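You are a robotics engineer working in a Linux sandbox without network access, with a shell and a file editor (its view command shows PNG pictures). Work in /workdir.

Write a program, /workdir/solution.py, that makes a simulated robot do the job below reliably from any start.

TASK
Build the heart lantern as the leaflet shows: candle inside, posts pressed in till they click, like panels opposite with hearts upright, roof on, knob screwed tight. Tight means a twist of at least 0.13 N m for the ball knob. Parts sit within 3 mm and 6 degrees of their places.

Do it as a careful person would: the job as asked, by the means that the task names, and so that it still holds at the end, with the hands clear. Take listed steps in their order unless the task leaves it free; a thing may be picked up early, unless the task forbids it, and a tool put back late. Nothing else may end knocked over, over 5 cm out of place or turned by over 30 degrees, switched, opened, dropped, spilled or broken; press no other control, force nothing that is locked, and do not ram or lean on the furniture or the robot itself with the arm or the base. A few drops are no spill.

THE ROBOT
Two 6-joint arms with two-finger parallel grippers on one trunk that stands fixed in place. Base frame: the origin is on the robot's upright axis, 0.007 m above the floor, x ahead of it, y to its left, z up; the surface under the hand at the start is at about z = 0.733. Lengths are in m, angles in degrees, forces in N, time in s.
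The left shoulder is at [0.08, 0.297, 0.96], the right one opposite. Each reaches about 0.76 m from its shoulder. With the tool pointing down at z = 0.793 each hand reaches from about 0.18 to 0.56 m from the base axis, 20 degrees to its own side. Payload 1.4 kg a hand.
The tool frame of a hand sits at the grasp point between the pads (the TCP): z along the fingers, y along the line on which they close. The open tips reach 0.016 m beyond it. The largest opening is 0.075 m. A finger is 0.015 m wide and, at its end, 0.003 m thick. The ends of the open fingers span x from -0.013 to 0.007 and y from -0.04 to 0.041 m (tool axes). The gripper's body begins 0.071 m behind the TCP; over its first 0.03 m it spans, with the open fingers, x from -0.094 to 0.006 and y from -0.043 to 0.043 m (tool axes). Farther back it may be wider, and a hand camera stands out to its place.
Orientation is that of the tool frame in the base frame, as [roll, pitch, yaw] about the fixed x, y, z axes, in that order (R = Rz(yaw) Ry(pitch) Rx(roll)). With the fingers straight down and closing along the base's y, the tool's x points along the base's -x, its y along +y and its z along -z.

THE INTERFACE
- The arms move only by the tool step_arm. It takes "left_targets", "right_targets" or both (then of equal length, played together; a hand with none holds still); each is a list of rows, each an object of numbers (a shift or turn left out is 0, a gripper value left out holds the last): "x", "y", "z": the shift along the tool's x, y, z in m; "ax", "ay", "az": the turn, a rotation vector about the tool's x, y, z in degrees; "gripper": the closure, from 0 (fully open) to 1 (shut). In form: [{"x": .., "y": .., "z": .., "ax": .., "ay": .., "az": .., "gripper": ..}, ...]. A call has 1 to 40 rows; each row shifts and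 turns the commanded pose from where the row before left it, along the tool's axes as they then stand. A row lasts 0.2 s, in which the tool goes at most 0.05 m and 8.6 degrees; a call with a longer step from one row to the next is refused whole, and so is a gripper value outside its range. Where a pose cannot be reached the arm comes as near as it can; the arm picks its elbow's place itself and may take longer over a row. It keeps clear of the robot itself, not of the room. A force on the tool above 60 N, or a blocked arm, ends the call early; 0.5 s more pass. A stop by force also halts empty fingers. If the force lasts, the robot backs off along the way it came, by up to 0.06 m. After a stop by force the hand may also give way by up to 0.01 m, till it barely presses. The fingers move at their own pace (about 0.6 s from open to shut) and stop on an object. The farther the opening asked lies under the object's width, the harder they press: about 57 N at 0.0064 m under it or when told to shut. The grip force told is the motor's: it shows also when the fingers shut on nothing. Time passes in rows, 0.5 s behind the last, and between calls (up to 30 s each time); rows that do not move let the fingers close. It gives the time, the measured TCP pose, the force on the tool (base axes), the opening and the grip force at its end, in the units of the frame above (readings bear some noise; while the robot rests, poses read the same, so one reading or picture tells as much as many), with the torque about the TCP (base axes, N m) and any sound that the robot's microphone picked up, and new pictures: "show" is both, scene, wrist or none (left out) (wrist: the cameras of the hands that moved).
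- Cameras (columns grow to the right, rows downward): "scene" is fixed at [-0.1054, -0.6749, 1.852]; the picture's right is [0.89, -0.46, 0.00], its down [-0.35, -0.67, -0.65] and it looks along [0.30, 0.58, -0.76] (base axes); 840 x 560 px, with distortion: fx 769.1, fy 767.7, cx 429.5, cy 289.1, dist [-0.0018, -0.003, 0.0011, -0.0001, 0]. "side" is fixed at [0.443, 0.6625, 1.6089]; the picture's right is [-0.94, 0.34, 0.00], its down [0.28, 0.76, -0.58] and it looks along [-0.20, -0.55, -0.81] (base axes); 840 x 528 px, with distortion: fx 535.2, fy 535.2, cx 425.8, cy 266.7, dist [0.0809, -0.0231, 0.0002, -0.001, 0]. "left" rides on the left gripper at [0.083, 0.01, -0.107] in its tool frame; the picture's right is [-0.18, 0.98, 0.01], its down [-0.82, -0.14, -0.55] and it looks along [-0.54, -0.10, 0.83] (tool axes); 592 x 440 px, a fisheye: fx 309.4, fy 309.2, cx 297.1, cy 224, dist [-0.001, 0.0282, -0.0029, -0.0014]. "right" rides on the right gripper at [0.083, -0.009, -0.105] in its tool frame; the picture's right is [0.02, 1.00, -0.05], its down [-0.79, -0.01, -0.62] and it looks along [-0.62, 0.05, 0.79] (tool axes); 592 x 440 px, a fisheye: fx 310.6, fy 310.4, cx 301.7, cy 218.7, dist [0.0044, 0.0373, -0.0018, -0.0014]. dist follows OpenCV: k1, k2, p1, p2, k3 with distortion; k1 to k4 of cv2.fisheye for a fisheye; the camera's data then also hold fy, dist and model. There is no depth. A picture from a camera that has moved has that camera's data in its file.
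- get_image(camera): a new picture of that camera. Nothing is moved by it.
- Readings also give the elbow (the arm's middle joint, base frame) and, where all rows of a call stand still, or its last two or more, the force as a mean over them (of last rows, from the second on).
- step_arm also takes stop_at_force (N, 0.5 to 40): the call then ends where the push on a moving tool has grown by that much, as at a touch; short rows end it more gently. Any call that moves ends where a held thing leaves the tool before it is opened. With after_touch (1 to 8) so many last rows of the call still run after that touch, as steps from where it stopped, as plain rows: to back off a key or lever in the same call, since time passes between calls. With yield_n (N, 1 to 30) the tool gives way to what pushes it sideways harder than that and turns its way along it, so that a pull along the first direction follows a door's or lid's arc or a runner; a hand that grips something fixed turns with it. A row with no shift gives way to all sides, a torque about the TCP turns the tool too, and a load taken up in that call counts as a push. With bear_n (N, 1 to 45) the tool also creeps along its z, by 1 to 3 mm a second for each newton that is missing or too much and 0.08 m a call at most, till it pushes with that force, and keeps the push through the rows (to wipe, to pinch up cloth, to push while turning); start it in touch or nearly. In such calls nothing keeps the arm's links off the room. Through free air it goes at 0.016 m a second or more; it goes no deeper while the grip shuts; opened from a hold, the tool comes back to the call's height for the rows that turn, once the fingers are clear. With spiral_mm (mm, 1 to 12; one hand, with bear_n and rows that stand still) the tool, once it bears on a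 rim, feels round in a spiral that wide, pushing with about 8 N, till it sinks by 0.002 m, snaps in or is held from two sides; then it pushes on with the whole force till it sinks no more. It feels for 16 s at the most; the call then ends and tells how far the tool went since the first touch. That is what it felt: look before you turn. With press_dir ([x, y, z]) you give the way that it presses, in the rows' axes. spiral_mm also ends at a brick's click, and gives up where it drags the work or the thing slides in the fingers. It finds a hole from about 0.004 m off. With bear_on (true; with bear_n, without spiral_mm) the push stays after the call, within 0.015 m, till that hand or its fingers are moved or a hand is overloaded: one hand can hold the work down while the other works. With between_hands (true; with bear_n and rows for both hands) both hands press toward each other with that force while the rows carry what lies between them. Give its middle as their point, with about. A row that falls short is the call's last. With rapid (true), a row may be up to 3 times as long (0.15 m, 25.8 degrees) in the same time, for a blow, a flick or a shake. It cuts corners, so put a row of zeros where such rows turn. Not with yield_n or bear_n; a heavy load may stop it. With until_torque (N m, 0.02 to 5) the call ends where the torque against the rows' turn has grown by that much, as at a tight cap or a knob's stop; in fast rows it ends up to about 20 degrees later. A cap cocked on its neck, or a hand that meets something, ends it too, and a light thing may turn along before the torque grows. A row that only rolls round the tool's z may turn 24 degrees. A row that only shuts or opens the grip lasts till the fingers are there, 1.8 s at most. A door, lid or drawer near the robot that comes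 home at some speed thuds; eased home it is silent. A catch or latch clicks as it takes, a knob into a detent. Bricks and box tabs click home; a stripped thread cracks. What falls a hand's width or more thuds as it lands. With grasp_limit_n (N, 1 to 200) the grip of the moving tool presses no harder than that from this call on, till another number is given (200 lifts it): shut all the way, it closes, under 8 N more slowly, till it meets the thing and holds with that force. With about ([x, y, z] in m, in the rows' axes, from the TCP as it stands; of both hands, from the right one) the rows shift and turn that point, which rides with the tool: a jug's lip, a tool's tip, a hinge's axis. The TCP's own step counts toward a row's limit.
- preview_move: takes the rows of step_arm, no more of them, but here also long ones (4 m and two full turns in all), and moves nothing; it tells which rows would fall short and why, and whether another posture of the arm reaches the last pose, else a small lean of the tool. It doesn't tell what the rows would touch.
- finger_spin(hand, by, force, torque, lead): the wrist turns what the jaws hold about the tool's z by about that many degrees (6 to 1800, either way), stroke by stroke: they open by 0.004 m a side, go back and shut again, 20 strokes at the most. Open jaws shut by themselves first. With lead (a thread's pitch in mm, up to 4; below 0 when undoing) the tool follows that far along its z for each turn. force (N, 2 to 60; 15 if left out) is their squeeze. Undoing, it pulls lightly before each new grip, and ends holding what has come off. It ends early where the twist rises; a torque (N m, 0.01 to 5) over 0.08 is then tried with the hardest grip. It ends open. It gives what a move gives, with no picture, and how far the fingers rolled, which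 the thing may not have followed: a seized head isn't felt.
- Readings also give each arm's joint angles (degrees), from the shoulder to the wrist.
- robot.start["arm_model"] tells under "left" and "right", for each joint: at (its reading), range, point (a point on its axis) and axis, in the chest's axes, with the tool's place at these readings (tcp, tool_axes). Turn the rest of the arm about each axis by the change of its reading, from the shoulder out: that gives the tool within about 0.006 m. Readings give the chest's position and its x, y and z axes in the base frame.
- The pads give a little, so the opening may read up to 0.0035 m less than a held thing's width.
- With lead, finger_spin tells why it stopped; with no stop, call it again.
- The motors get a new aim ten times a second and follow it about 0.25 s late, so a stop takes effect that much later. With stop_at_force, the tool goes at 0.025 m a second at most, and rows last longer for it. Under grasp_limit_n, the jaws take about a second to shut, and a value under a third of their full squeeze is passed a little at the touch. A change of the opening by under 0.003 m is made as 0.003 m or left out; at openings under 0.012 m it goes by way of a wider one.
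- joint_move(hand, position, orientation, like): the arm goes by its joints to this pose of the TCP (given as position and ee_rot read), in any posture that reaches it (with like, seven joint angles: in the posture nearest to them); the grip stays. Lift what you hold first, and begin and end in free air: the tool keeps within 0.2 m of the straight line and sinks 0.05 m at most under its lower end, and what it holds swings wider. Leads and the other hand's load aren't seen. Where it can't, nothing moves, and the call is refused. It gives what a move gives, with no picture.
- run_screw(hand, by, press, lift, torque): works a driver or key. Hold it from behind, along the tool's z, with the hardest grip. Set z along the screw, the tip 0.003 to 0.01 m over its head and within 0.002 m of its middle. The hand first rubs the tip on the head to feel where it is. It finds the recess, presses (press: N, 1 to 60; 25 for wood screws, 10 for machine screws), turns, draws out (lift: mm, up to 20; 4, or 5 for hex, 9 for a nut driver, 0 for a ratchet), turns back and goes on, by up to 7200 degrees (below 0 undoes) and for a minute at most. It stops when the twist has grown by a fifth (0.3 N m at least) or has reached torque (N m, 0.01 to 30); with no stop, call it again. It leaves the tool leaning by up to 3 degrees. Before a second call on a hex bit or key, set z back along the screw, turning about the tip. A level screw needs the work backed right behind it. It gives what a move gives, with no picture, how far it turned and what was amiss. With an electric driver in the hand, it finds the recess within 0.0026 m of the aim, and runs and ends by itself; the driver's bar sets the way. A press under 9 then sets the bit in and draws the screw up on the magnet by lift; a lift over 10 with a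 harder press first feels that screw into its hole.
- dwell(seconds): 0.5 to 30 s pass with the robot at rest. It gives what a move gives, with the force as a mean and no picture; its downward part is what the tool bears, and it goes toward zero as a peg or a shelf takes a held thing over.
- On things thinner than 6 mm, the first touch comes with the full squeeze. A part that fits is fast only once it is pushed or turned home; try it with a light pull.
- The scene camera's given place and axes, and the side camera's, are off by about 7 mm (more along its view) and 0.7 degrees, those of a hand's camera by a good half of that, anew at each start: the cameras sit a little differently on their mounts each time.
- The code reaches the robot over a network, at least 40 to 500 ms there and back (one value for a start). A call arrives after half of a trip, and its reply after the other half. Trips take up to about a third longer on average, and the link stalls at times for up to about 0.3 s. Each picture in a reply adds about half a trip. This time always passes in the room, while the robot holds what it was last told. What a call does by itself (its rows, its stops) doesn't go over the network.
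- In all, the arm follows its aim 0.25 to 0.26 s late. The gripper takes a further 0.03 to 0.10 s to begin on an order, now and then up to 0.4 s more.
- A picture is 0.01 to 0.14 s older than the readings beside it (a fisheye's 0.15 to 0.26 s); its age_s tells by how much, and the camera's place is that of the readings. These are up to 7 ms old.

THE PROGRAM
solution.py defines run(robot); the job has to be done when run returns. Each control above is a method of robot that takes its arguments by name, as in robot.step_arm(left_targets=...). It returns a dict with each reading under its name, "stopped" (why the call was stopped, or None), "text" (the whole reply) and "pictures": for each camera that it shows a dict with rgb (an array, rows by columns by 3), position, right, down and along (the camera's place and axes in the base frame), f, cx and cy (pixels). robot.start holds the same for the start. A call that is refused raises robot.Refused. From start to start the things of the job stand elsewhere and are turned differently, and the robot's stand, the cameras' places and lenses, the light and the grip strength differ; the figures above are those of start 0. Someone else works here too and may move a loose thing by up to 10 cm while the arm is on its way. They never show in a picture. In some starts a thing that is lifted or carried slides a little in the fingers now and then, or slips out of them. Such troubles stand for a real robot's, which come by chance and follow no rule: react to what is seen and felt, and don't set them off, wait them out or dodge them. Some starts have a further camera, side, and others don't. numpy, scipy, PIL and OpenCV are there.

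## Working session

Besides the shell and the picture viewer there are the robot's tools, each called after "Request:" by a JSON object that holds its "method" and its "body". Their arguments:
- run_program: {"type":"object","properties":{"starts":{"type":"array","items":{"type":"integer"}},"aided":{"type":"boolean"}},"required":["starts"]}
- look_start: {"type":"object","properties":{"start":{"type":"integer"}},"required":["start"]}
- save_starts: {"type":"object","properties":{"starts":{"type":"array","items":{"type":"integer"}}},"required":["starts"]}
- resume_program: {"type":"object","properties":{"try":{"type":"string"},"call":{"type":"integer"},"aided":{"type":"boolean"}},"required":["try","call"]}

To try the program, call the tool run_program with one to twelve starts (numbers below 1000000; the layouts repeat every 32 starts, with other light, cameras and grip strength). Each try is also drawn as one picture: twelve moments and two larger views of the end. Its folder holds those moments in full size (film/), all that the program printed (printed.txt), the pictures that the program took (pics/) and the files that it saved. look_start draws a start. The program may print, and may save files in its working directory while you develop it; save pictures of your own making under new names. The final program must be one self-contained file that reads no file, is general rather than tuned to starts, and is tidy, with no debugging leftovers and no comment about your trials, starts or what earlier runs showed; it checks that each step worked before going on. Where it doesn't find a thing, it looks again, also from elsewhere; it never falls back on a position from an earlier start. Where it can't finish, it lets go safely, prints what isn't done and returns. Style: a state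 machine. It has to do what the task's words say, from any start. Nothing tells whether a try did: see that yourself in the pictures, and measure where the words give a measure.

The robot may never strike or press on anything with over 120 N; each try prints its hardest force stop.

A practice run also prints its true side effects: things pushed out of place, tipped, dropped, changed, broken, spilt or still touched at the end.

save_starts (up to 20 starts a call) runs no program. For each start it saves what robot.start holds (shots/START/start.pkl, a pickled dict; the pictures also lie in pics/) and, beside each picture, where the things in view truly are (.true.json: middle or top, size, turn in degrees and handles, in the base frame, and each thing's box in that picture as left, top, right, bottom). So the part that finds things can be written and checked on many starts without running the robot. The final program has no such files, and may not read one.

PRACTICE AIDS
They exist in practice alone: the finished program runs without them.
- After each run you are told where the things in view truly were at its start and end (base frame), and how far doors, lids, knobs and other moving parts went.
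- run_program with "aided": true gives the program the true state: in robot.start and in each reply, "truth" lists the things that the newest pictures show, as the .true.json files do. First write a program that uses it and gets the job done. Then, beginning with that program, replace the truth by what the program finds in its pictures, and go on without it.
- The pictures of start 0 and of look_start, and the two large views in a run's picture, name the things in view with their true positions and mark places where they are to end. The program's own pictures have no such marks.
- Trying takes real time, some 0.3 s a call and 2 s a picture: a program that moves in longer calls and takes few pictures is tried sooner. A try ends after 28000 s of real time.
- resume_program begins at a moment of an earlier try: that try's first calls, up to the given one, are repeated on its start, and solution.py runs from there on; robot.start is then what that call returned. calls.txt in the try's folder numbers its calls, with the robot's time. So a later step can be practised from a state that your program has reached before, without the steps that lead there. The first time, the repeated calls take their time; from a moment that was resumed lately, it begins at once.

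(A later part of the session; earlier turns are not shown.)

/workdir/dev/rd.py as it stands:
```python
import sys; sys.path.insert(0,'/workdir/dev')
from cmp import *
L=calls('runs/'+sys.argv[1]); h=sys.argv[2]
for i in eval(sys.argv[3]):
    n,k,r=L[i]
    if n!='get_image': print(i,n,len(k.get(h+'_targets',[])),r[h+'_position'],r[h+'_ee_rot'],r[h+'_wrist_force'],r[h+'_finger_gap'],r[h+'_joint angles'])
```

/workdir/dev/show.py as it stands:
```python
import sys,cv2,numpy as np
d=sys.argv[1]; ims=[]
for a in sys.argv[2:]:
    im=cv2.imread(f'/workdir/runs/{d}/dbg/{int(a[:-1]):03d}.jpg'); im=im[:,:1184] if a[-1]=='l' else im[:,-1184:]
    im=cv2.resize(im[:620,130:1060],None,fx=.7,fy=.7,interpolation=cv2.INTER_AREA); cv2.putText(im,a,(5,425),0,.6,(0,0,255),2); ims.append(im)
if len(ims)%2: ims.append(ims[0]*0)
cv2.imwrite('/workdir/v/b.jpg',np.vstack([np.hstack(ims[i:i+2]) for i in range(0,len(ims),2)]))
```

```bash
cd /workdir && tail -14 src/60_motion.py && sed -n 1,128p src/65_plan.py
```

```text
        for k in order:
            camera = tools[k] @ arm.mount
            local, sight = carry(inverse(camera), points), points - camera[:3, 3]
            depth = free_depth(blockers + arm.boxes(angles[k], tools[k], arm.gap), camera[:3, 3], unit(sight))
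            merits[k] += 4 * np.mean(arm.lens.shows(local, arm.lens.pixels(local)) & (depth > length(sight) - 0.012))
        return tools[order[np.argsort(-merits[order])]]

    def watch(self, arm, points, tools):
        """Brings the other arm's camera, if it can, to where it sees the points while this arm works in these poses."""
        watcher = self.other(arm)
        for tool in self.vantages(watcher, points, arm.solve(tools)[0])[:12:2]:
            with contextlib.suppress(NoWay):
                return self.travel(watcher, tool)
        return None
# ---------------------------------------------------------------- planning

ORDER = ((CANDLE,), (POST,), PANELS, (ROOF,), (KNOB,))
HOVER = 0.025
WALL_TOP = BASE_TOP - TENON + POST_TOP
FIRST_STROKE = 60  # degrees by which the knob is turned onto its thread before it is let go
HOPELESS = -10.0  # the merit of a step that cannot be made; an easy one has about 0
DETOUR = 1.2  # the merit that setting a thing down on the way has to gain


class Handling:
    """How a kind of part is held and where it goes, in mm.

    grip: the height on the part at which the pads hold it; pad: the x and z of that point in tool
    axes; width: what the fingers close on; slack: how much wider they open; hover: how far over its
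    grasp the hand is clear of the part; clear: the lift that frees it from where it stands;
    tilts: how far the hand may lean on it, back and forward; seat: its first place in the base;
    count: its places, each a quarter turn on; depth: how far it slides into them; foot: the half
    size of what enters first; push: the force in N with which it may have to be pressed there;
    shortfalls: by how much less the fingers may reach over it where room is scarce.
    """

    def __init__(self, grip, pad, width, slack, hover, clear, tilts, seat=(0, 0, 0), count=1, depth=0, foot=(0, 0),
                 push=0, shortfalls=(0,)):
        self.grip, self.width, self.slack, self.hover, self.clear = grip, width, slack, hover, clear
        self.seat, self.count, self.depth, self.foot, self.push = seat, count, depth, foot, push
        self.tilts, self.shortfalls = grid(np.arange(tilts[0], tilts[1] + 1, 5), shortfalls).T
        self.pads = (np.outer(pad[0], X) + np.outer(pad[1] + self.shortfalls, Z)) * MM

    def opening(self, scale):
        return min((self.width * scale + self.slack) * MM, FULL_GAP)


HANDLING = {
    BASE: Handling(RING_TOP - 1.5, (0.5, 13), 2 * RING_RADIUS, 20, 35, 20, (-15, 35), foot=(BASE_HALF, BASE_HALF)),
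    CANDLE: Handling(42, (-3, 3), 44, 20, 68, 25, (-180, 175), (0, 0, BASE_TOP + 1), 1, 6, (16, 16),
                     shortfalls=(0, 14)),
    POST: Handling(118, (-1, 0), 20, 18, 45, 30, (-120, 120), (SOCKET_SPAN, SOCKET_SPAN, BASE_TOP - TENON), 4, TENON,
                   (6, 6), push=21),
    PINK_PANEL: Handling(106, (0, 0), 4, 12, 42, 40, (-60, 60), (0, SOCKET_SPAN, BASE_TOP), 4, WALL_TOP - BASE_TOP,
                         (44, 2), shortfalls=(0, 8)),
    ROOF: Handling(54, (-2, 6), 36, 22, 45, 25, (-20, 45), (0, 0, WALL_TOP - SKIRT), 1, SKIRT, (66, 66)),
    KNOB: Handling(KNOB_MIDDLE, (-2.5, 7.5), 30, 18, 42, 25, (-180, 175), (0, 0, WALL_TOP - SKIRT + THREAD_TOP), 1,
                   STUD_TOP - THREAD_TOP, (8, 8)),
}
HANDLING[GREY_PANEL] = HANDLING[PINK_PANEL]
# A knob that has rolled is set down with the hand leaning otherwise than when it was taken.
ROLLING = copy.copy(HANDLING[KNOB])
# A post that slides in the pads before it clicks is held with its top against the palm.
PALM_TILTS = np.arange(5, 46, 5) * DEG
PALM = Handling(POST_TOP, (-8 - 36 * np.tan(PALM_TILTS), 10 * np.sin(PALM_TILTS) - 63), 20, 20, 95, 0, (5, 45), push=51)


def like_turns(shape):
    """The turns about a part's axis that leave it looking the same."""
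    return turned(Z, np.arange(0, 360, shape.period or 15))


class Place:
    """Where a part is to go: a numbered seat (its pose counts from the base), or a spot on the table."""

    def __init__(self, frame, depth=0.0, seat=None):
        self.frame, self.depth, self.seat = frame, depth, seat


class Step:
    """One part's way to a place; grasp is the tool's pose on the part."""

    def __init__(self, world, part, arm, grasp, place, merit, handling):
        self.handling, self.taken = handling, part.holder is arm
        self.world, self.part, self.arm, self.grasp, self.place, self.merit = world, part, arm, grasp, place, merit
        self.width, self.opening = handling.width * world.scale * MM, handling.opening(world.scale)
        self.hover, self.clear = handling.hover * MM, (handling.clear + handling.depth * (part.holder is world.base)) * MM
        self.corners = grid((1, -1), (1, -1), (0,)) * (*handling.foot, 0) * world.scale * MM

    def source(self, height=0.0):
        """The tool's pose this high over its grasp. A post is turned square to its socket, where it would jam askew."""
        part = self.part
        skew = (heading(part.pose) + 45) % 90 - 45 if part.shape is POST and part.holder else 0
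        return raised(self.world.place(part) @ turned(Z, -skew) @ self.grasp, height)

    def goal(self, height=0.0):
        """The part's pose when it is this high over its place."""
        return raised(self.world.locate(self.place), height)

    def tool(self, height=0.0):
        """The tool's pose that takes the held part there."""
        return self.goal(height) @ inverse(self.part.pose)


class Planner:
    """Chooses arms, grasps and places that can be reached with room to spare."""

    def __init__(self, world, mover):
        self.world, self.mover = world, mover

    def grasps(self, part, handling):
        """The tool's poses on a part, by turn and tilt. A part that is held keeps its grasp."""
        grasps = pose(Z * handling.grip * self.world.scale * MM) @ pointing(0, handling.tilts) @ pose(-handling.pads)
        if part.holder in self.world.arms and handling is HANDLING[part.shape]:
            grasps[:] = inverse(part.pose)
        return like_turns(part.shape)[:, None] @ grasps

    def ease(self, part, frame, rise=0.0, boxes=(), handling=None):
        """By arm, turn and tilt: how easily a hand holds the part at this pose, and gets clear above it."""
        world, handling = self.world, handling or HANDLING[part.shape]
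        grasps = self.grasps(part, handling)
        tools, middle = (frame @ grasps).reshape(-1, 4, 4), (frame @ pose(Z * handling.grip * MM))[:3, 3]
        boxes = self.mover.obstacles(but=[part]) + list(boxes)
        eases = np.full((2, len(tools)), HOPELESS)
        for ease, arm in zip(eases, world.arms):
            balls = arm.hand_balls(handling.opening(world.scale))
            balls = balls[balls[:, 2] < handling.pads[0, 2] - 8 * MM] if part.shape in (BASE, KNOB) else balls
            alive = np.flatnonzero((lean(tools) > 115) & (arm.solve(tools)[1] > -12))
            ease[alive] = 0
            for tool in self.mover.unreached:
                ease[alive] -= 1.5 * (length(offset(tool, tools) * (25, 25, 5, 6, 6, 6))[alive] < 1)
            for height in (max(handling.hover * MM, rise + HOVER), 0):
                if len(alive):
                    lifted = raised(tools[alive], height)
                    angles, margins = arm.solve(world.reading_for(arm, lifted, rounds=1))
                    room, within = np.zeros(len(alive)), margins > 2
                    room[within] = self.mover.room(arm, angles[within], balls, boxes, lifted[within])
                    here = -np.maximum(1 - margins / 12, 0) ** 2 - 2 * np.maximum(1 - room / 0.012, 0) ** 2
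                    ease[alive] = np.minimum(ease[alive], np.where(room > MM, here, HOPELESS))
                    sights = (lifted @ arm.mount)[:, :3, 3] - middle
                    ease[alive] -= 0.4 * (PLATFORM.depth(middle, sights) < 1) * (room > MM)
                    alive = alive[room > MM]
```

```bash
cd /workdir && awk '$1>=388 && $1<=470' runs/035_start1030/dbg.txt | cut -c1-260 | head -90
```

```text
389   look base [0.95 0] [-0.2 -0.1 0 0 0 0.1] post [0.93 0] [-0.2 -0.2 -0.6 0 0 0.3] al [0.73 0.14] [0.93 0] 
389    SITS [0 0.03 -0.54 -0.02 0.02 0.12]
391 STATE choose
391 PLAN pink panel left seat 0 tilt 15 -0.0
391 STATE reach
396   look panel rack [0.9 0] [0.2 0.3 0.1 0 0 0.1] pink panel [0.89 0] [-0.2 -0.1 0 0.1 -0.1 0] al [0.73 0] [0.92 0] 
396 STATE take
403   look panel rack [0.89 0] [0.2 0.3 0.1 0 0 0] pink panel [0.83 0.85 0.72 4.] [0.1 0 0.1 -0.1 0 0] al [0.7 0.21] [0.92 0] 
403    slip [1.4 1. -0.3 -0.1 0 0]
404    gap 0.0031 3.9 60.0
408   look panel rack [0.89 0] [-0.4 -0.4 0.1 0 0 0] pink panel [0.95 0] [0.8 -0.2 -0.5 0 0.3 -0.1] al [0.72 0.19] [0.92 0] 
408 STATE line_up
413   look base [0.89 0] [0.4 -0.1 0 0 0 0.1] pink panel [0.88 0] [0.7 0.1 -0.3 0 0.3 -0.1] al [0.74 0.08] [0.71 0] 
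418   look base [0.89 0] [0 0.1 -0.1 0 0 0] pink panel [0.78 0.89 0.66 4.] [-4.7 -0.7 4.2 0.2 -2.8 0.1] al [0.78 0.09] [0.7 0] 
418 STATE insert
419    PECK [-1.6 0.5 -4.5 0.3 0.3 0]
420    down [-2.6 -42.2 56.6 -9.1 -1.1 1.3]
420 STATE release
426   look base [0.78 0.77 0.52 4.] [1. 0.1 0.1 0 0 -0.3] pink panel [0.47 0.46 0.68 4.] [0.1 0.3 -0.2 -0.4 -0.1 -0.4] al [0.76 0.07] [0.69 0.06] 
426    SITS [-37.22 -3.65 64.76 -3.69 9.85 1.17]
428 STATE choose
428 PLAN pink panel left seat 2 tilt 20 -0.02
428 STATE reach
433   look base [0.82 0.83 0.45 4.] [0 -0.2 0 0 0 0] pink panel [0.36 0.53 0.63 4.] [-4.3 3.4 -0.3 5.9 3.9 2.5] al [0.73 0.08] [0.91 0] 
433 STATE take
438   look base [0.83 0.83 0.44 4.] [-0.1 0.4 0 0 0 0] pink panel [0.55 0.47 0.57 4.] [-0.1 0.5 0.1 0.1 -0.2 -0.9] al [0.72 0.12] [0.91 0] 
438    slip [1.1 1.2 0.6 0.5 0.3 0.3]
439    gap 0.0034 3.9 60.4
443   look base [0.96 0] [0 -0.2 0 0 0 0.1] pink panel [0.58 0.53 0.49 4.] [0.6 -0.4 0.3 0.3 0.2 -0.1] al [0.78 0] [0.92 0] 
443 STATE line_up
448   look base [0.85 0.85 0.53 4.] [0 0.2 0 0 0 0.1] pink panel [0.3 0.46 0.51 12.] [-22.3 5.7 -36.9 -2. -21.9 1.3] al [0.71 0.2] [0.72 0] 
452   look base [0.84 0.85 0.5 4.] [0.1 -0.1 0.1 0 0 0] pink panel [0.5 0.56 0.52 4.] [-6.6 -0.4 1. 0.1 -6.6 -0.3] al [0.71 0.1] [0.7 0.08] 
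452 STATE insert
453    PECK [-1.5 -2.2 -8.7 -0.2 0.8 0.2]
454    down [3.5 4.9 87.8 1.6 -5.6 -1.3]
454 STATE release
460   look base [0.8 0.8 0.47 4.] [0.5 0.6 0 0 0 0.1] pink panel [0.46 0.57 0.57 4.] [4.4 5.8 -3.7 1.2 -4.2 1.1] al [0.7 0.13] [0.64 0.13] 
460    SITS [3.59 6.43 95.53 -5.25 -6.57 -0.56]
462 STATE choose
462 PLAN pink panel right seat 1 tilt 45 -0.28
462 STATE reach
467   look base [0.74 0.73 0.42 4.] [0 0 0 0 0 0] pink panel [0.17 0.35 0.28 12.] [-7. -5.8 3.4 -8. 10.4 5.2] al [0.61 0] [0.59 0.12] MISSING
467 SETBACK the pink panel is not where it was
467 STATE recover
```

```bash
cd /workdir && export OMP_NUM_THREADS=1 && python3 dev/rd.py 035_start1030 left "range(412,428)" | cut -c1-260; ls runs/035_start1030/dbg | tr '\n' ' ' | cut -c1-900; python3 dev/show.py 035_start1030 417l 418r 425l 426r
```

```text
414 step_arm 3 [0.2949, 0.097, 0.9984] [177.8, 18.5, 81.0] [1.9, -0.8, 1.9] 0.0031 [39.7, 2.7, 0.0, 96.8, 68.9, 75.3, -57.5]
415 step_arm 15 [0.2932, 0.0974, 0.9992] [177.7, 19.0, 80.8] [-0.5, 0.9, -1.1] 0.0031 [39.6, 2.1, 0.0, 97.2, 68.7, 75.0, -57.6]
416 dwell 0 [0.2932, 0.0974, 0.9993] [177.7, 19.0, 80.8] [-1.1, -0.3, -1.7] 0.0031 [39.6, 2.1, 0.0, 97.2, 68.7, 75.0, -57.7]
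419 step_arm 14 [0.2931, 0.0972, 0.9891] [177.8, 16.0, 81.3] [-1.7, 1.6, -0.3] 0.0031 [41.1, 3.5, 0.0, 98.1, 67.9, 77.8, -56.1]
420 step_arm 35 [0.2889, 0.0709, 0.936] [175.0, 25.3, 81.3] [-7.6, 1.9, 32.6] 0.0034 [41.9, 0.7, 0.0, 114.3, 46.3, 72.0, -52.8]
421 step_arm 3 [0.2904, 0.0685, 0.9454] [174.1, 26.4, 81.2] [-0.3, 0.3, 7.5] 0.0031 [41.7, -0.3, 0.0, 113.4, 46.7, 71.6, -52.4]
422 step_arm 3 [0.2906, 0.0686, 0.9448] [174.0, 26.2, 80.8] [-0.1, -0.4, 2.9] 0.0161 [41.8, -0.1, 0.0, 113.4, 46.7, 71.7, -52.7]
423 step_arm 12 [0.2907, 0.0693, 0.994] [174.3, 26.0, 80.9] [0.1, -0.3, -0.6] 0.0161 [41.6, -0.6, 0.0, 102.6, 58.4, 71.6, -53.0]
424 dwell 0 [0.2907, 0.0693, 0.9939] [174.4, 26.0, 80.9] [0.4, 0.2, -0.8] 0.0161 [41.6, -0.6, 0.0, 102.6, 58.4, 71.6, -53.0]
427 step_arm 0 [0.2907, 0.0693, 0.9939] [174.4, 26.0, 80.9] [-0.6, 0.4, -0.2] 0.0161 [41.6, -0.6, 0.0, 102.6, 58.4, 71.6, -53.0]
055.jpg 063.jpg 068.jpg 073.jpg 078.jpg 086.jpg 093.jpg 099.jpg 104.jpg 109.jpg 114.jpg 129.jpg 136.jpg 143.jpg 159.jpg 166.jpg 172.jpg 177.jpg 182.jpg 187.jpg 202.jpg 209.jpg 215.jpg 234.jpg 241.jpg 247.jpg 252.jpg 257.jpg 264.jpg 279.jpg 286.jpg 292.jpg 313.jpg 320.jpg 327.jpg 332.jpg 337.jpg 342.jpg 357.jpg 364.jpg 370.jpg 389.jpg 396.jpg 403.jpg 408.jpg 413.jpg 418.jpg 426.jpg 433.jpg 438.jpg 443.jpg 448.jpg 452.jpg 460.jpg 467.jpg [ WARN:0@0.007] global loadsave.cpp:275 findDecoder imread_('/workdir/runs/035_start1030/dbg/417.jpg'): can't open/read file: check file path/integrity
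Traceback (most recent call last):
  File "/workdir/dev/show.py", line 4, in <module>
    im=cv2.imread(f'/workdir/runs/{d}/dbg/{int(a[:-1]):03d}.jpg'); im=im[:,:1184] if a[-1]=='l' else im[:,-1184:]
                                                                      ~~^^^^^^^^^
TypeError: 'NoneType' object is not subscriptable
```

```bash
cd /workdir && export OMP_NUM_THREADS=1 && cat dev/show.py; python3 dev/show.py 035_start1030 413r 418r 418l 426r
```

```text
import sys,cv2,numpy as np
d=sys.argv[1]; ims=[]
for a in sys.argv[2:]:
    im=cv2.imread(f'/workdir/runs/{d}/dbg/{int(a[:-1]):03d}.jpg'); im=im[:,:1184] if a[-1]=='l' else im[:,-1184:]
    im=cv2.resize(im[:620,130:1060],None,fx=.7,fy=.7,interpolation=cv2.INTER_AREA); cv2.putText(im,a,(5,425),0,.6,(0,0,255),2); ims.append(im)
if len(ims)%2: ims.append(ims[0]*0)
cv2.imwrite('/workdir/v/b.jpg',np.vstack([np.hstack(ims[i:i+2]) for i in range(0,len(ims),2)]))
```

View /workdir/v/b.jpg

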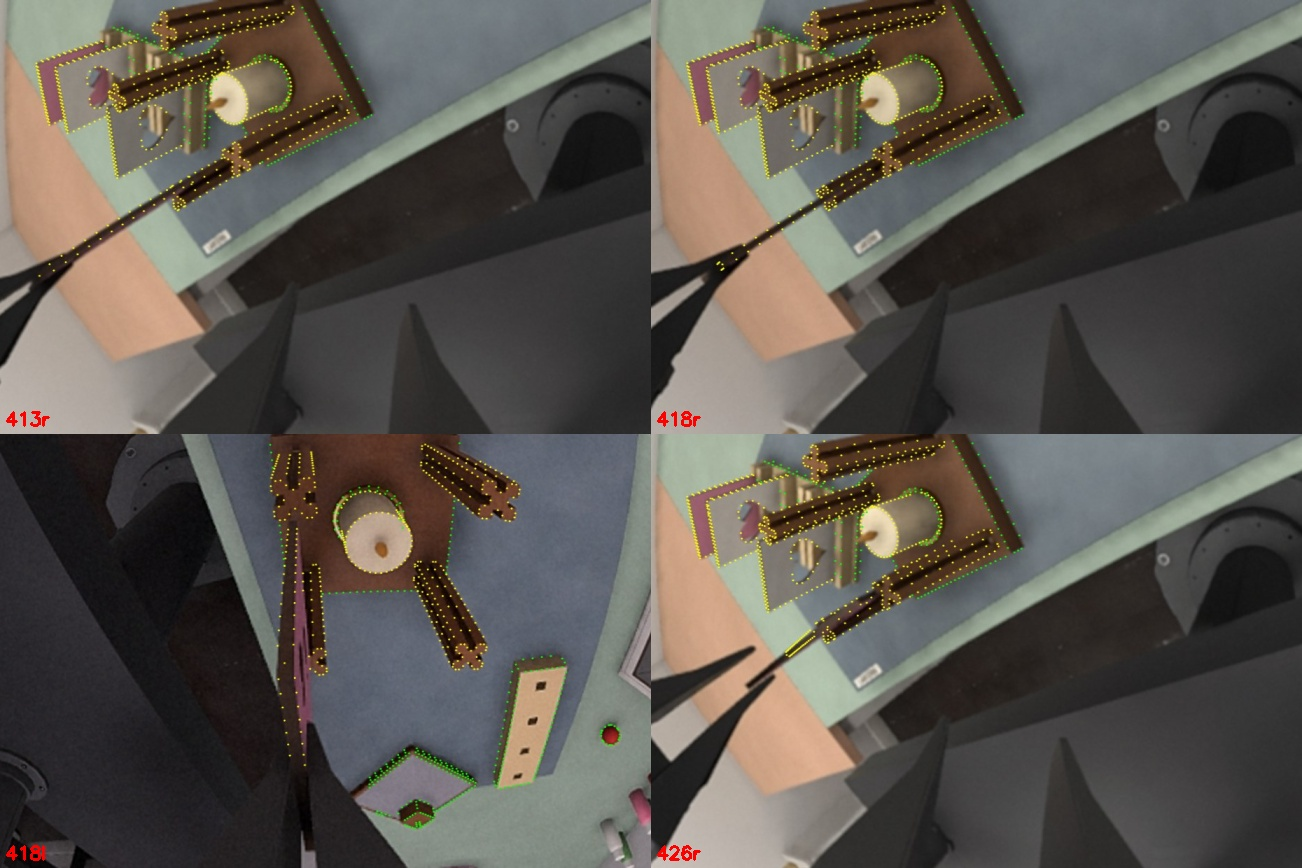

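```bash
cd /workdir && export OMP_NUM_THREADS=1 && grep -v "look\|STATE\|slip\|gap\|PECK\|down\|twist\|knob on\|^[0-9]*       " runs/035_start1024/dbg.txt | cut -c1-420 | head -50; python3 dev/rd.py 035_start1024 left "range(50,62)" | cut -c1-260
```

```text
50 SURVEY 1.051 []
50 PROSPECTS -12.3
50    best -1.8
50 PLAN knob left seat None tilt 30 -1.77
53 REACH ["left hand out of reach, approached as far as the arm can: row 18 (row 18: the arm would meet the robot's body; short by 0.004 m and 1.0 degrees)"]
55 REACH ["left hand out of reach, approached as far as the arm can: row 1 (row 1: the arm would meet the robot's body; short by 0.003 m and 1.0 degrees)"]
57 REACH ["left hand out of reach, approached as far as the arm can: row 1 (row 1: the arm would meet the robot's body; short by 0.003 m and 1.0 degrees)"]
57 SETBACK the left arm fell short on its way
60 REACH ["left hand out of reach, approached as far as the arm can: row 2 (row 2: the arm would meet the robot's body; short by 0.004 m and 0.0 degrees)"]
115 CONFIRM ba94 ca96 po79 po80 po81 po82 pi87 gr88 pi80 gr82 ro84 kn89 po83 pa84
115 SURVEY 1.05 []
115 PROSPECTS -12.3
115    best -1.8
115 PLAN knob left seat None tilt 30 -2.07
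118 REACH ["left hand out of reach, approached as far as the arm can: row 21 (row 21: the arm would meet the robot's body; short by 0.005 m and 1.0 degrees)"]
120 REACH ["left hand out of reach, approached as far as the arm can: row 1 (row 1: the arm would meet the robot's body; short by 0.004 m and 1.0 degrees)"]
122 REACH ["left hand out of reach, approached as far as the arm can: row 1 (row 1: the arm would meet the robot's body; short by 0.004 m and 1.0 degrees)"]
122 SETBACK the left arm fell short on its way
125 REACH ["left hand out of reach, approached as far as the arm can: row 2 (row 2: the arm would meet the robot's body; short by 0.004 m and 0.0 degrees)"]
180 CONFIRM ba93 ca94 po83 po79 po77 po78 pi89 gr88 pi93 gr89 ro84 kn29 po82 pa88
180 SURVEY 1.051 []
180 PROSPECTS -11.2
180    best -1.1
215 PROSPECTS -1.2
215    best 1.2
215 PLAN candle left seat 0 tilt 15 -0.0
249    SITS [0.04 0.48 0.94 0.68 -0.01 -0.46]
251 PLAN post right seat 1 tilt 45 -0.25
286    pressed 21 False
293    SITS [-0.09 0.09 1.36 -0.47 -0.02 -0.15]
295 PLAN palm left seat 1 tilt 5 -0.05
317 SOUND heard: snap
317    pressed 33 True
324    SITS [-0.1 -0.37 -0.45 0.55 -0.04 0.1]
326 PLAN post left seat 0 tilt 25 -0.03
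361    pressed 21 False
368    SITS [0.35 0.17 1.2 -0.06 -0.01 -0.4]
370 PLAN palm left seat 0 tilt 5 -0.05
393 SOUND heard: snap
393    pressed 36 True
400    SITS [-0.38 -0.01 -0.45 0.02 -0.14 0.39]
402 PLAN post left seat 3 tilt 35 -0.12
435    pressed 21 False
442    SITS [0.05 0.14 1.13 -0.06 0.1 0.53]
444 PLAN palm left seat 3 tilt 5 -0.05
465 SOUND heard: snap
465    pressed 30 True
472    SITS [0.24 0.14 -0.46 -0.03 -0.09 -0.31]
474 PLAN post right seat 2 tilt 25 -0.03
508    pressed 21 False
50 step_arm 0 [0.2612, 0.4198, 1.0166] [179.6, 14.5, -150.6] [-0.2, -0.3, 0.1] 0.075 [-30.5, -11.4, 0.0, 105.7, 71.2, 90.2, -1.0]
51 step_arm 3 [0.2611, 0.42, 1.0166] [179.6, 14.5, -150.5] [-0.4, -0.5, 0.6] 0.05 [-30.5, -11.4, 0.0, 105.7, 71.2, 90.1, -1.0]
52 step_arm 19 [0.183, 0.2451, 0.803] [-179.1, -26.8, 165.0] [2.7, 0.8, -1.6] 0.05 [19.3, 24.7, 0.0, 132.4, 49.6, 87.1, 3.8]
53 joint_move 0 [0.1827, 0.2451, 0.803] [-179.0, -26.9, 165.0] [0.6, -0.5, 0.3] 0.05 [19.3, 24.7, 0.0, 132.4, 49.7, 87.1, 3.8]
54 step_arm 2 [0.1828, 0.2456, 0.8026] [-179.0, -26.8, 165.1] [0.9, 0.1, 0.2] 0.05 [19.1, 24.7, 0.0, 132.5, 49.5, 87.1, 3.7]
55 joint_move 0 [0.1826, 0.2452, 0.8027] [-179.0, -26.8, 165.0] [-1.0, 0.4, -0.2] 0.05 [19.3, 24.7, 0.0, 132.5, 49.5, 87.1, 3.8]
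56 step_arm 2 [0.1825, 0.2455, 0.8023] [-179.0, -26.7, 165.0] [-0.2, -1.1, 1.3] 0.05 [19.2, 24.7, 0.0, 132.5, 49.4, 87.1, 3.8]
57 joint_move 0 [0.1825, 0.2454, 0.8024] [-179.0, -26.7, 165.0] [0.6, -0.2, 0.4] 0.05 [19.2, 24.7, 0.0, 132.5, 49.4, 87.1, 3.8]
58 step_arm 3 [0.1825, 0.2454, 0.8024] [-179.0, -26.7, 165.0] [-0.1, -0.1, -0.1] 0.062 [19.2, 24.7, 0.0, 132.5, 49.4, 87.1, 3.8]
59 step_arm 30 [0.1823, 0.2455, 0.8027] [-179.0, -26.8, 165.0] [-0.4, -0.1, -0.6] 0.062 [19.2, 24.7, 0.0, 132.5, 49.5, 87.1, 3.8]
60 joint_move 0 [0.1823, 0.2455, 0.8026] [-179.0, -26.8, 165.0] [0.3, 0.5, -1.5] 0.062 [19.2, 24.7, 0.0, 132.5, 49.5, 87.1, 3.8]
61 step_arm 0 [0.1823, 0.2455, 0.8026] [-179.0, -26.8, 165.0] [0.1, 0.3, -1.1] 0.062 [19.2, 24.7, 0.0, 132.5, 49.5, 87.1, 3.8]
```

```bash
cd /workdir && cat src/20_arm.py && grep -n "TORSO\|PLATFORM" src/*.py | head
```

```text
# ---------------------------------------------------------------- arms

FULL_GAP = 0.075
# A finger's cross sections in tool axes (mm): z, far edge x, near edge x, thickness.
FINGER = np.array([(14.5, -7.5, 6, 3), (7, -13.5, 6, 4), (-2, -20.5, 6.5, 5.5), (-12, -27, 7, 7.5),
                   (-24, -35, 8, 12), (-37, -47, 9, 17), (-49, -62, 10, 21), (-62, -95, 11, 23)])
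# Balls that fill the gripper's body and motor (mm): x, y, z, radius.
BODY = np.r_[grid((-72, -44, -16), (-21, 21), (-92,), (25,)), grid((-84, -44, -4), (-33, 0, 33), (-81, -102), (13,)),
             grid((-44,), (0,), (-135, -170), (32,))]
LINK_RADII = np.r_[np.full(9, 48), 39, 39] * MM
# What is unknown about an arm: each joint's zero and gain, the wrist's sag and slack under
# load, the shoulder's pose and the tool's pose.
ERROR_MEAN = np.r_[np.zeros(12), 0.4, 0.3, 0.2, 0.04, 0.04, 0, 0, 0, 0, 0, -0.9 * DEG, np.zeros(7)]
ERROR_SIZE = np.r_[0.4, 0.5, 0.7, 2, 1.5, 2, np.full(6, 0.08), np.full(3, 0.4), np.full(3, 0.1),
                   np.diag(spread((8, 2.5, 3), (0.2, 0.5, 0.3))), np.diag(spread(2, (0.3, 0.3, 1.3)))]
STIFFNESS = np.array([80, 80, 80, 10, 10, 10]) * DEG  # N m for each degree that a joint trails its command
LEAST_ELBOW = 40  # an arm that is stretched further strays far from its readings
JOINT_PLAY = np.array([0.12, 0.05, 0.06, 0.1, 0.1, 0.1])


class Arm:
    """One arm: its kinematics, its bulk, its camera, and how it stands now."""

    def __init__(self, name, start):
        model, joints, chest = start["arm_model"][name], [0, 1, 3, 4, 5, 6], np.array(start["chest position"])
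        self.name = name
        self.side = 1 if name == "left" else -1
        self.rest = np.array(model["at"])[joints]
        self.limits = np.array(model["range"])[joints]
        self.pivots = np.array(model["point"])[joints] + chest
        self.axes = unit(np.array(model["axis"])[joints])
        self.tool = pose(model["tcp"] + chest, Rotation.from_matrix(np.transpose(model["tool_axes"])).as_rotvec())
        along = np.linalg.lstsq(self.axes[4:].T, self.pivots[5] - self.pivots[4], rcond=None)[0]
        self.pivots[4:] = self.pivots[4] + along[0] * self.axes[4]
        self.pivots[0, 2] = self.pivots[1, 2]
        self.wrist = carry(inverse(self.tool), self.pivots[4:5])[0]
        self.lengths = length(np.diff(self.pivots[:5], axis=0))
        plain = self.plain_angles(self.tool)[0]
        self.signs = np.sign(self.plain_angles(self.forward(self.rest + 1))[0] - plain)
        self.zeros = self.rest - self.signs * plain
        self.read(start)
        self.command = self.reading
        camera = start["pictures"][name]
        view = Rotation.from_matrix(np.transpose([camera["right"], camera["down"], camera["along"]]))
        self.mount = inverse(self.reading) @ pose(camera["position"], view.as_rotvec())
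        self.lens = Lens(camera)
        self.play = np.zeros(6)

    def read(self, reply):
        turn = Rotation.from_euler("xyz", reply[self.name + "_ee_rot"], degrees=True)
        self.reading = pose(reply[self.name + "_position"], turn.as_rotvec())
        self.angles = self.solve(self.reading)[0]
        self.gap = reply[self.name + "_finger_gap"]
        self.force = np.array(reply[self.name + "_wrist_force"])
        self.torque = np.array(reply[self.name + "_moment"])

    def stance(self, x, y, z, yaw, tilt, roll):
        """A tool pose that is given for the left arm and mirrored for the right one."""
        return pose((x, y * self.side, z)) @ pointing(yaw * self.side, tilt) @ turned(Z, roll * self.side)

    def links(self, angles):
        """How each link has moved from the rest posture."""
        turns = pose(self.pivots, self.axes * (angles - self.rest)[..., None] * DEG) @ pose(-self.pivots)
        return list(itertools.accumulate(np.moveaxis(turns, -3, 0), np.matmul))

    def forward(self, angles):
        return self.links(angles)[-1] @ self.tool

    def plain_angles(self, tool):
        """The joint angles counted from the upright, and how far the wrist lies out of reach."""
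        shoulder, upper, fore, hand = self.lengths
        wrist = tool[..., :3, :3] @ self.wrist + tool[..., :3, 3] - self.pivots[0]
        swing = np.arctan2(wrist[..., 1], wrist[..., 0])
        cos, sin = np.cos(swing)[..., None], np.sin(swing)[..., None]
        outward = tool[..., 0, :3] * cos + tool[..., 1, :3] * sin
        across = tool[..., 1, :3] * cos - tool[..., 0, :3] * sin
        pitch = np.arctan2(outward[..., 2], -tool[..., 2, 2])
        out = length(wrist[..., :2]) - shoulder - hand * np.sin(pitch)
        up = wrist[..., 2] + hand * np.cos(pitch)
        span = np.hypot(out, up)
        bend = np.arccos(np.clip((span ** 2 - upper ** 2 - fore ** 2) / (2 * upper * fore), -1, 1))
        lift = np.arctan2(out, up) - np.arctan2(fore * np.sin(bend), upper + fore * np.cos(bend))
        angles = [swing, lift, bend, np.pi - pitch - lift - bend, np.arcsin(np.clip(across[..., 2], -1, 1)),
                  np.arctan2(across[..., 0], across[..., 1])]
        return np.stack(angles, -1) / DEG, np.maximum(span - upper - fore, 0)

    def solve(self, tool):
        """The joint angles for a tool pose, and how many degrees they keep from their limits."""
        plain, beyond = self.plain_angles(tool)
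        angles = plain * self.signs + self.zeros
        room = np.minimum(angles - self.limits[:, 0], self.limits[:, 1] - angles)
        room[..., 2] = np.minimum(room[..., 2] - 15, angles[..., 2] - LEAST_ELBOW) - beyond / MM
        return angles, room.min(-1)

    def true_pose(self, angles, errors, play=0.0):
        """Where the tool is when the joints read these angles."""
        links = self.links(angles)
        weight = carry(links[-1] @ self.tool, np.array([[-0.042, 0, -0.12]]))
        load = np.concatenate([9.8 * np.cross(weight - carry(links[j], self.pivots[j:j + 1]),
                                              rotate(links[j], self.axes[j:j + 1]))[..., 2] for j in (3, 4, 5)], -1)
        zero, gain, sag, slack, stand, mount = np.split(errors, [6, 12, 15, 18, 24], -1)
        bent = angles + play + zero + gain * (angles - self.rest) / 50
        bent[..., 3:] += sag * load + slack * np.tanh(load / 0.03)
        shoulder = nudged(pose(self.pivots[0]), stand) @ pose(-self.pivots[0])
        return shoulder @ self.forward(bent) @ pose(mount[..., :3], mount[..., 3:])

    def hand_balls(self, gap):
        """Balls (x, y, z, radius in tool axes) that fill the fingers, the body and the camera."""
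        balls = [(x, side * (gap / MM + thick) / 2, z, thick / 2) for z, far, near, thick in FINGER
                 for x in np.linspace(far + thick / 2, near - thick / 2, 4 + (z < -60)) for side in (1, -1)]
        camera = self.mount[:3, 3] / MM + (2, 0, -16)
        rod = np.linspace((-5, 0, -125, 9), (*camera, 9), 5)
        return np.r_[balls, BODY, rod, [(*camera, 23)]] * MM

    def link_centres(self, angles):
        """Points along the upper arm, the forearm, and the wrist with its motor."""
        rows = [np.linspace(self.pivots[j + 1], self.pivots[j], count, endpoint=False) for j, count in ((1, 3), (2, 5))]
        rows.append(self.pivots[4] + np.outer((0, 0.058, 0.082), self.axes[4] * self.side))
        return np.concatenate([carry(link, points) for link, points in zip(self.links(angles)[1:], rows)], -2)

    def boxes(self, angles, tool, gap, pad=0.0):
        solids = [((-95, -44, -113), (7, 44, -70)), ((-72, -28, -190), (-16, 28, -113))]
        for (z, far, near, thick), end in zip(FINGER[1::2], np.r_[16, FINGER[1::2, 0]]):
            solids += [((far, side * gap / MM / 2, z), (near, side * (gap / MM / 2 + thick), end)) for side in (1, -1)]
        camera = self.mount[:3, 3] / MM
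        solids += [(camera - (14, 15, 31), camera + (17, 15, 1)), ((-16, -10, -132), (camera[0], 10, -120))]
        boxes = [Box(tool, *np.multiply(solid, MM), pad) for solid in solids]
        return boxes + [Box(pose(centre), *np.outer((-0.7, 0.7), np.full(3, radius)), pad + 0.2 * radius)
                        for centre, radius in zip(self.link_centres(angles), LINK_RADII)]
src/50_world.py:5:PLATFORM = Box(pose(), (-0.1, -0.41, 0.79), (0.164, 0.41, 0.868))
src/50_world.py:6:TORSO = [PLATFORM, Box(pose(), (-0.11, -0.06, 0.8), (0.02, 0.06, 1.7)),
src/50_world.py:122:        boxes = [PLATFORM]
src/60_motion.py:85:        boxes = [PLATFORM, Box(pose(), (0.1, -1, 0.5), (1.2, 1, world.level)), *world.fences]
src/60_motion.py:124:                          clearance(carry(arm.forward(angles), balls[:, :3]), balls[:, 3], TORSO))
src/65_plan.py:127:                    ease[alive] -= 0.4 * (PLATFORM.depth(middle, sights) < 1) * (room > MM)
```

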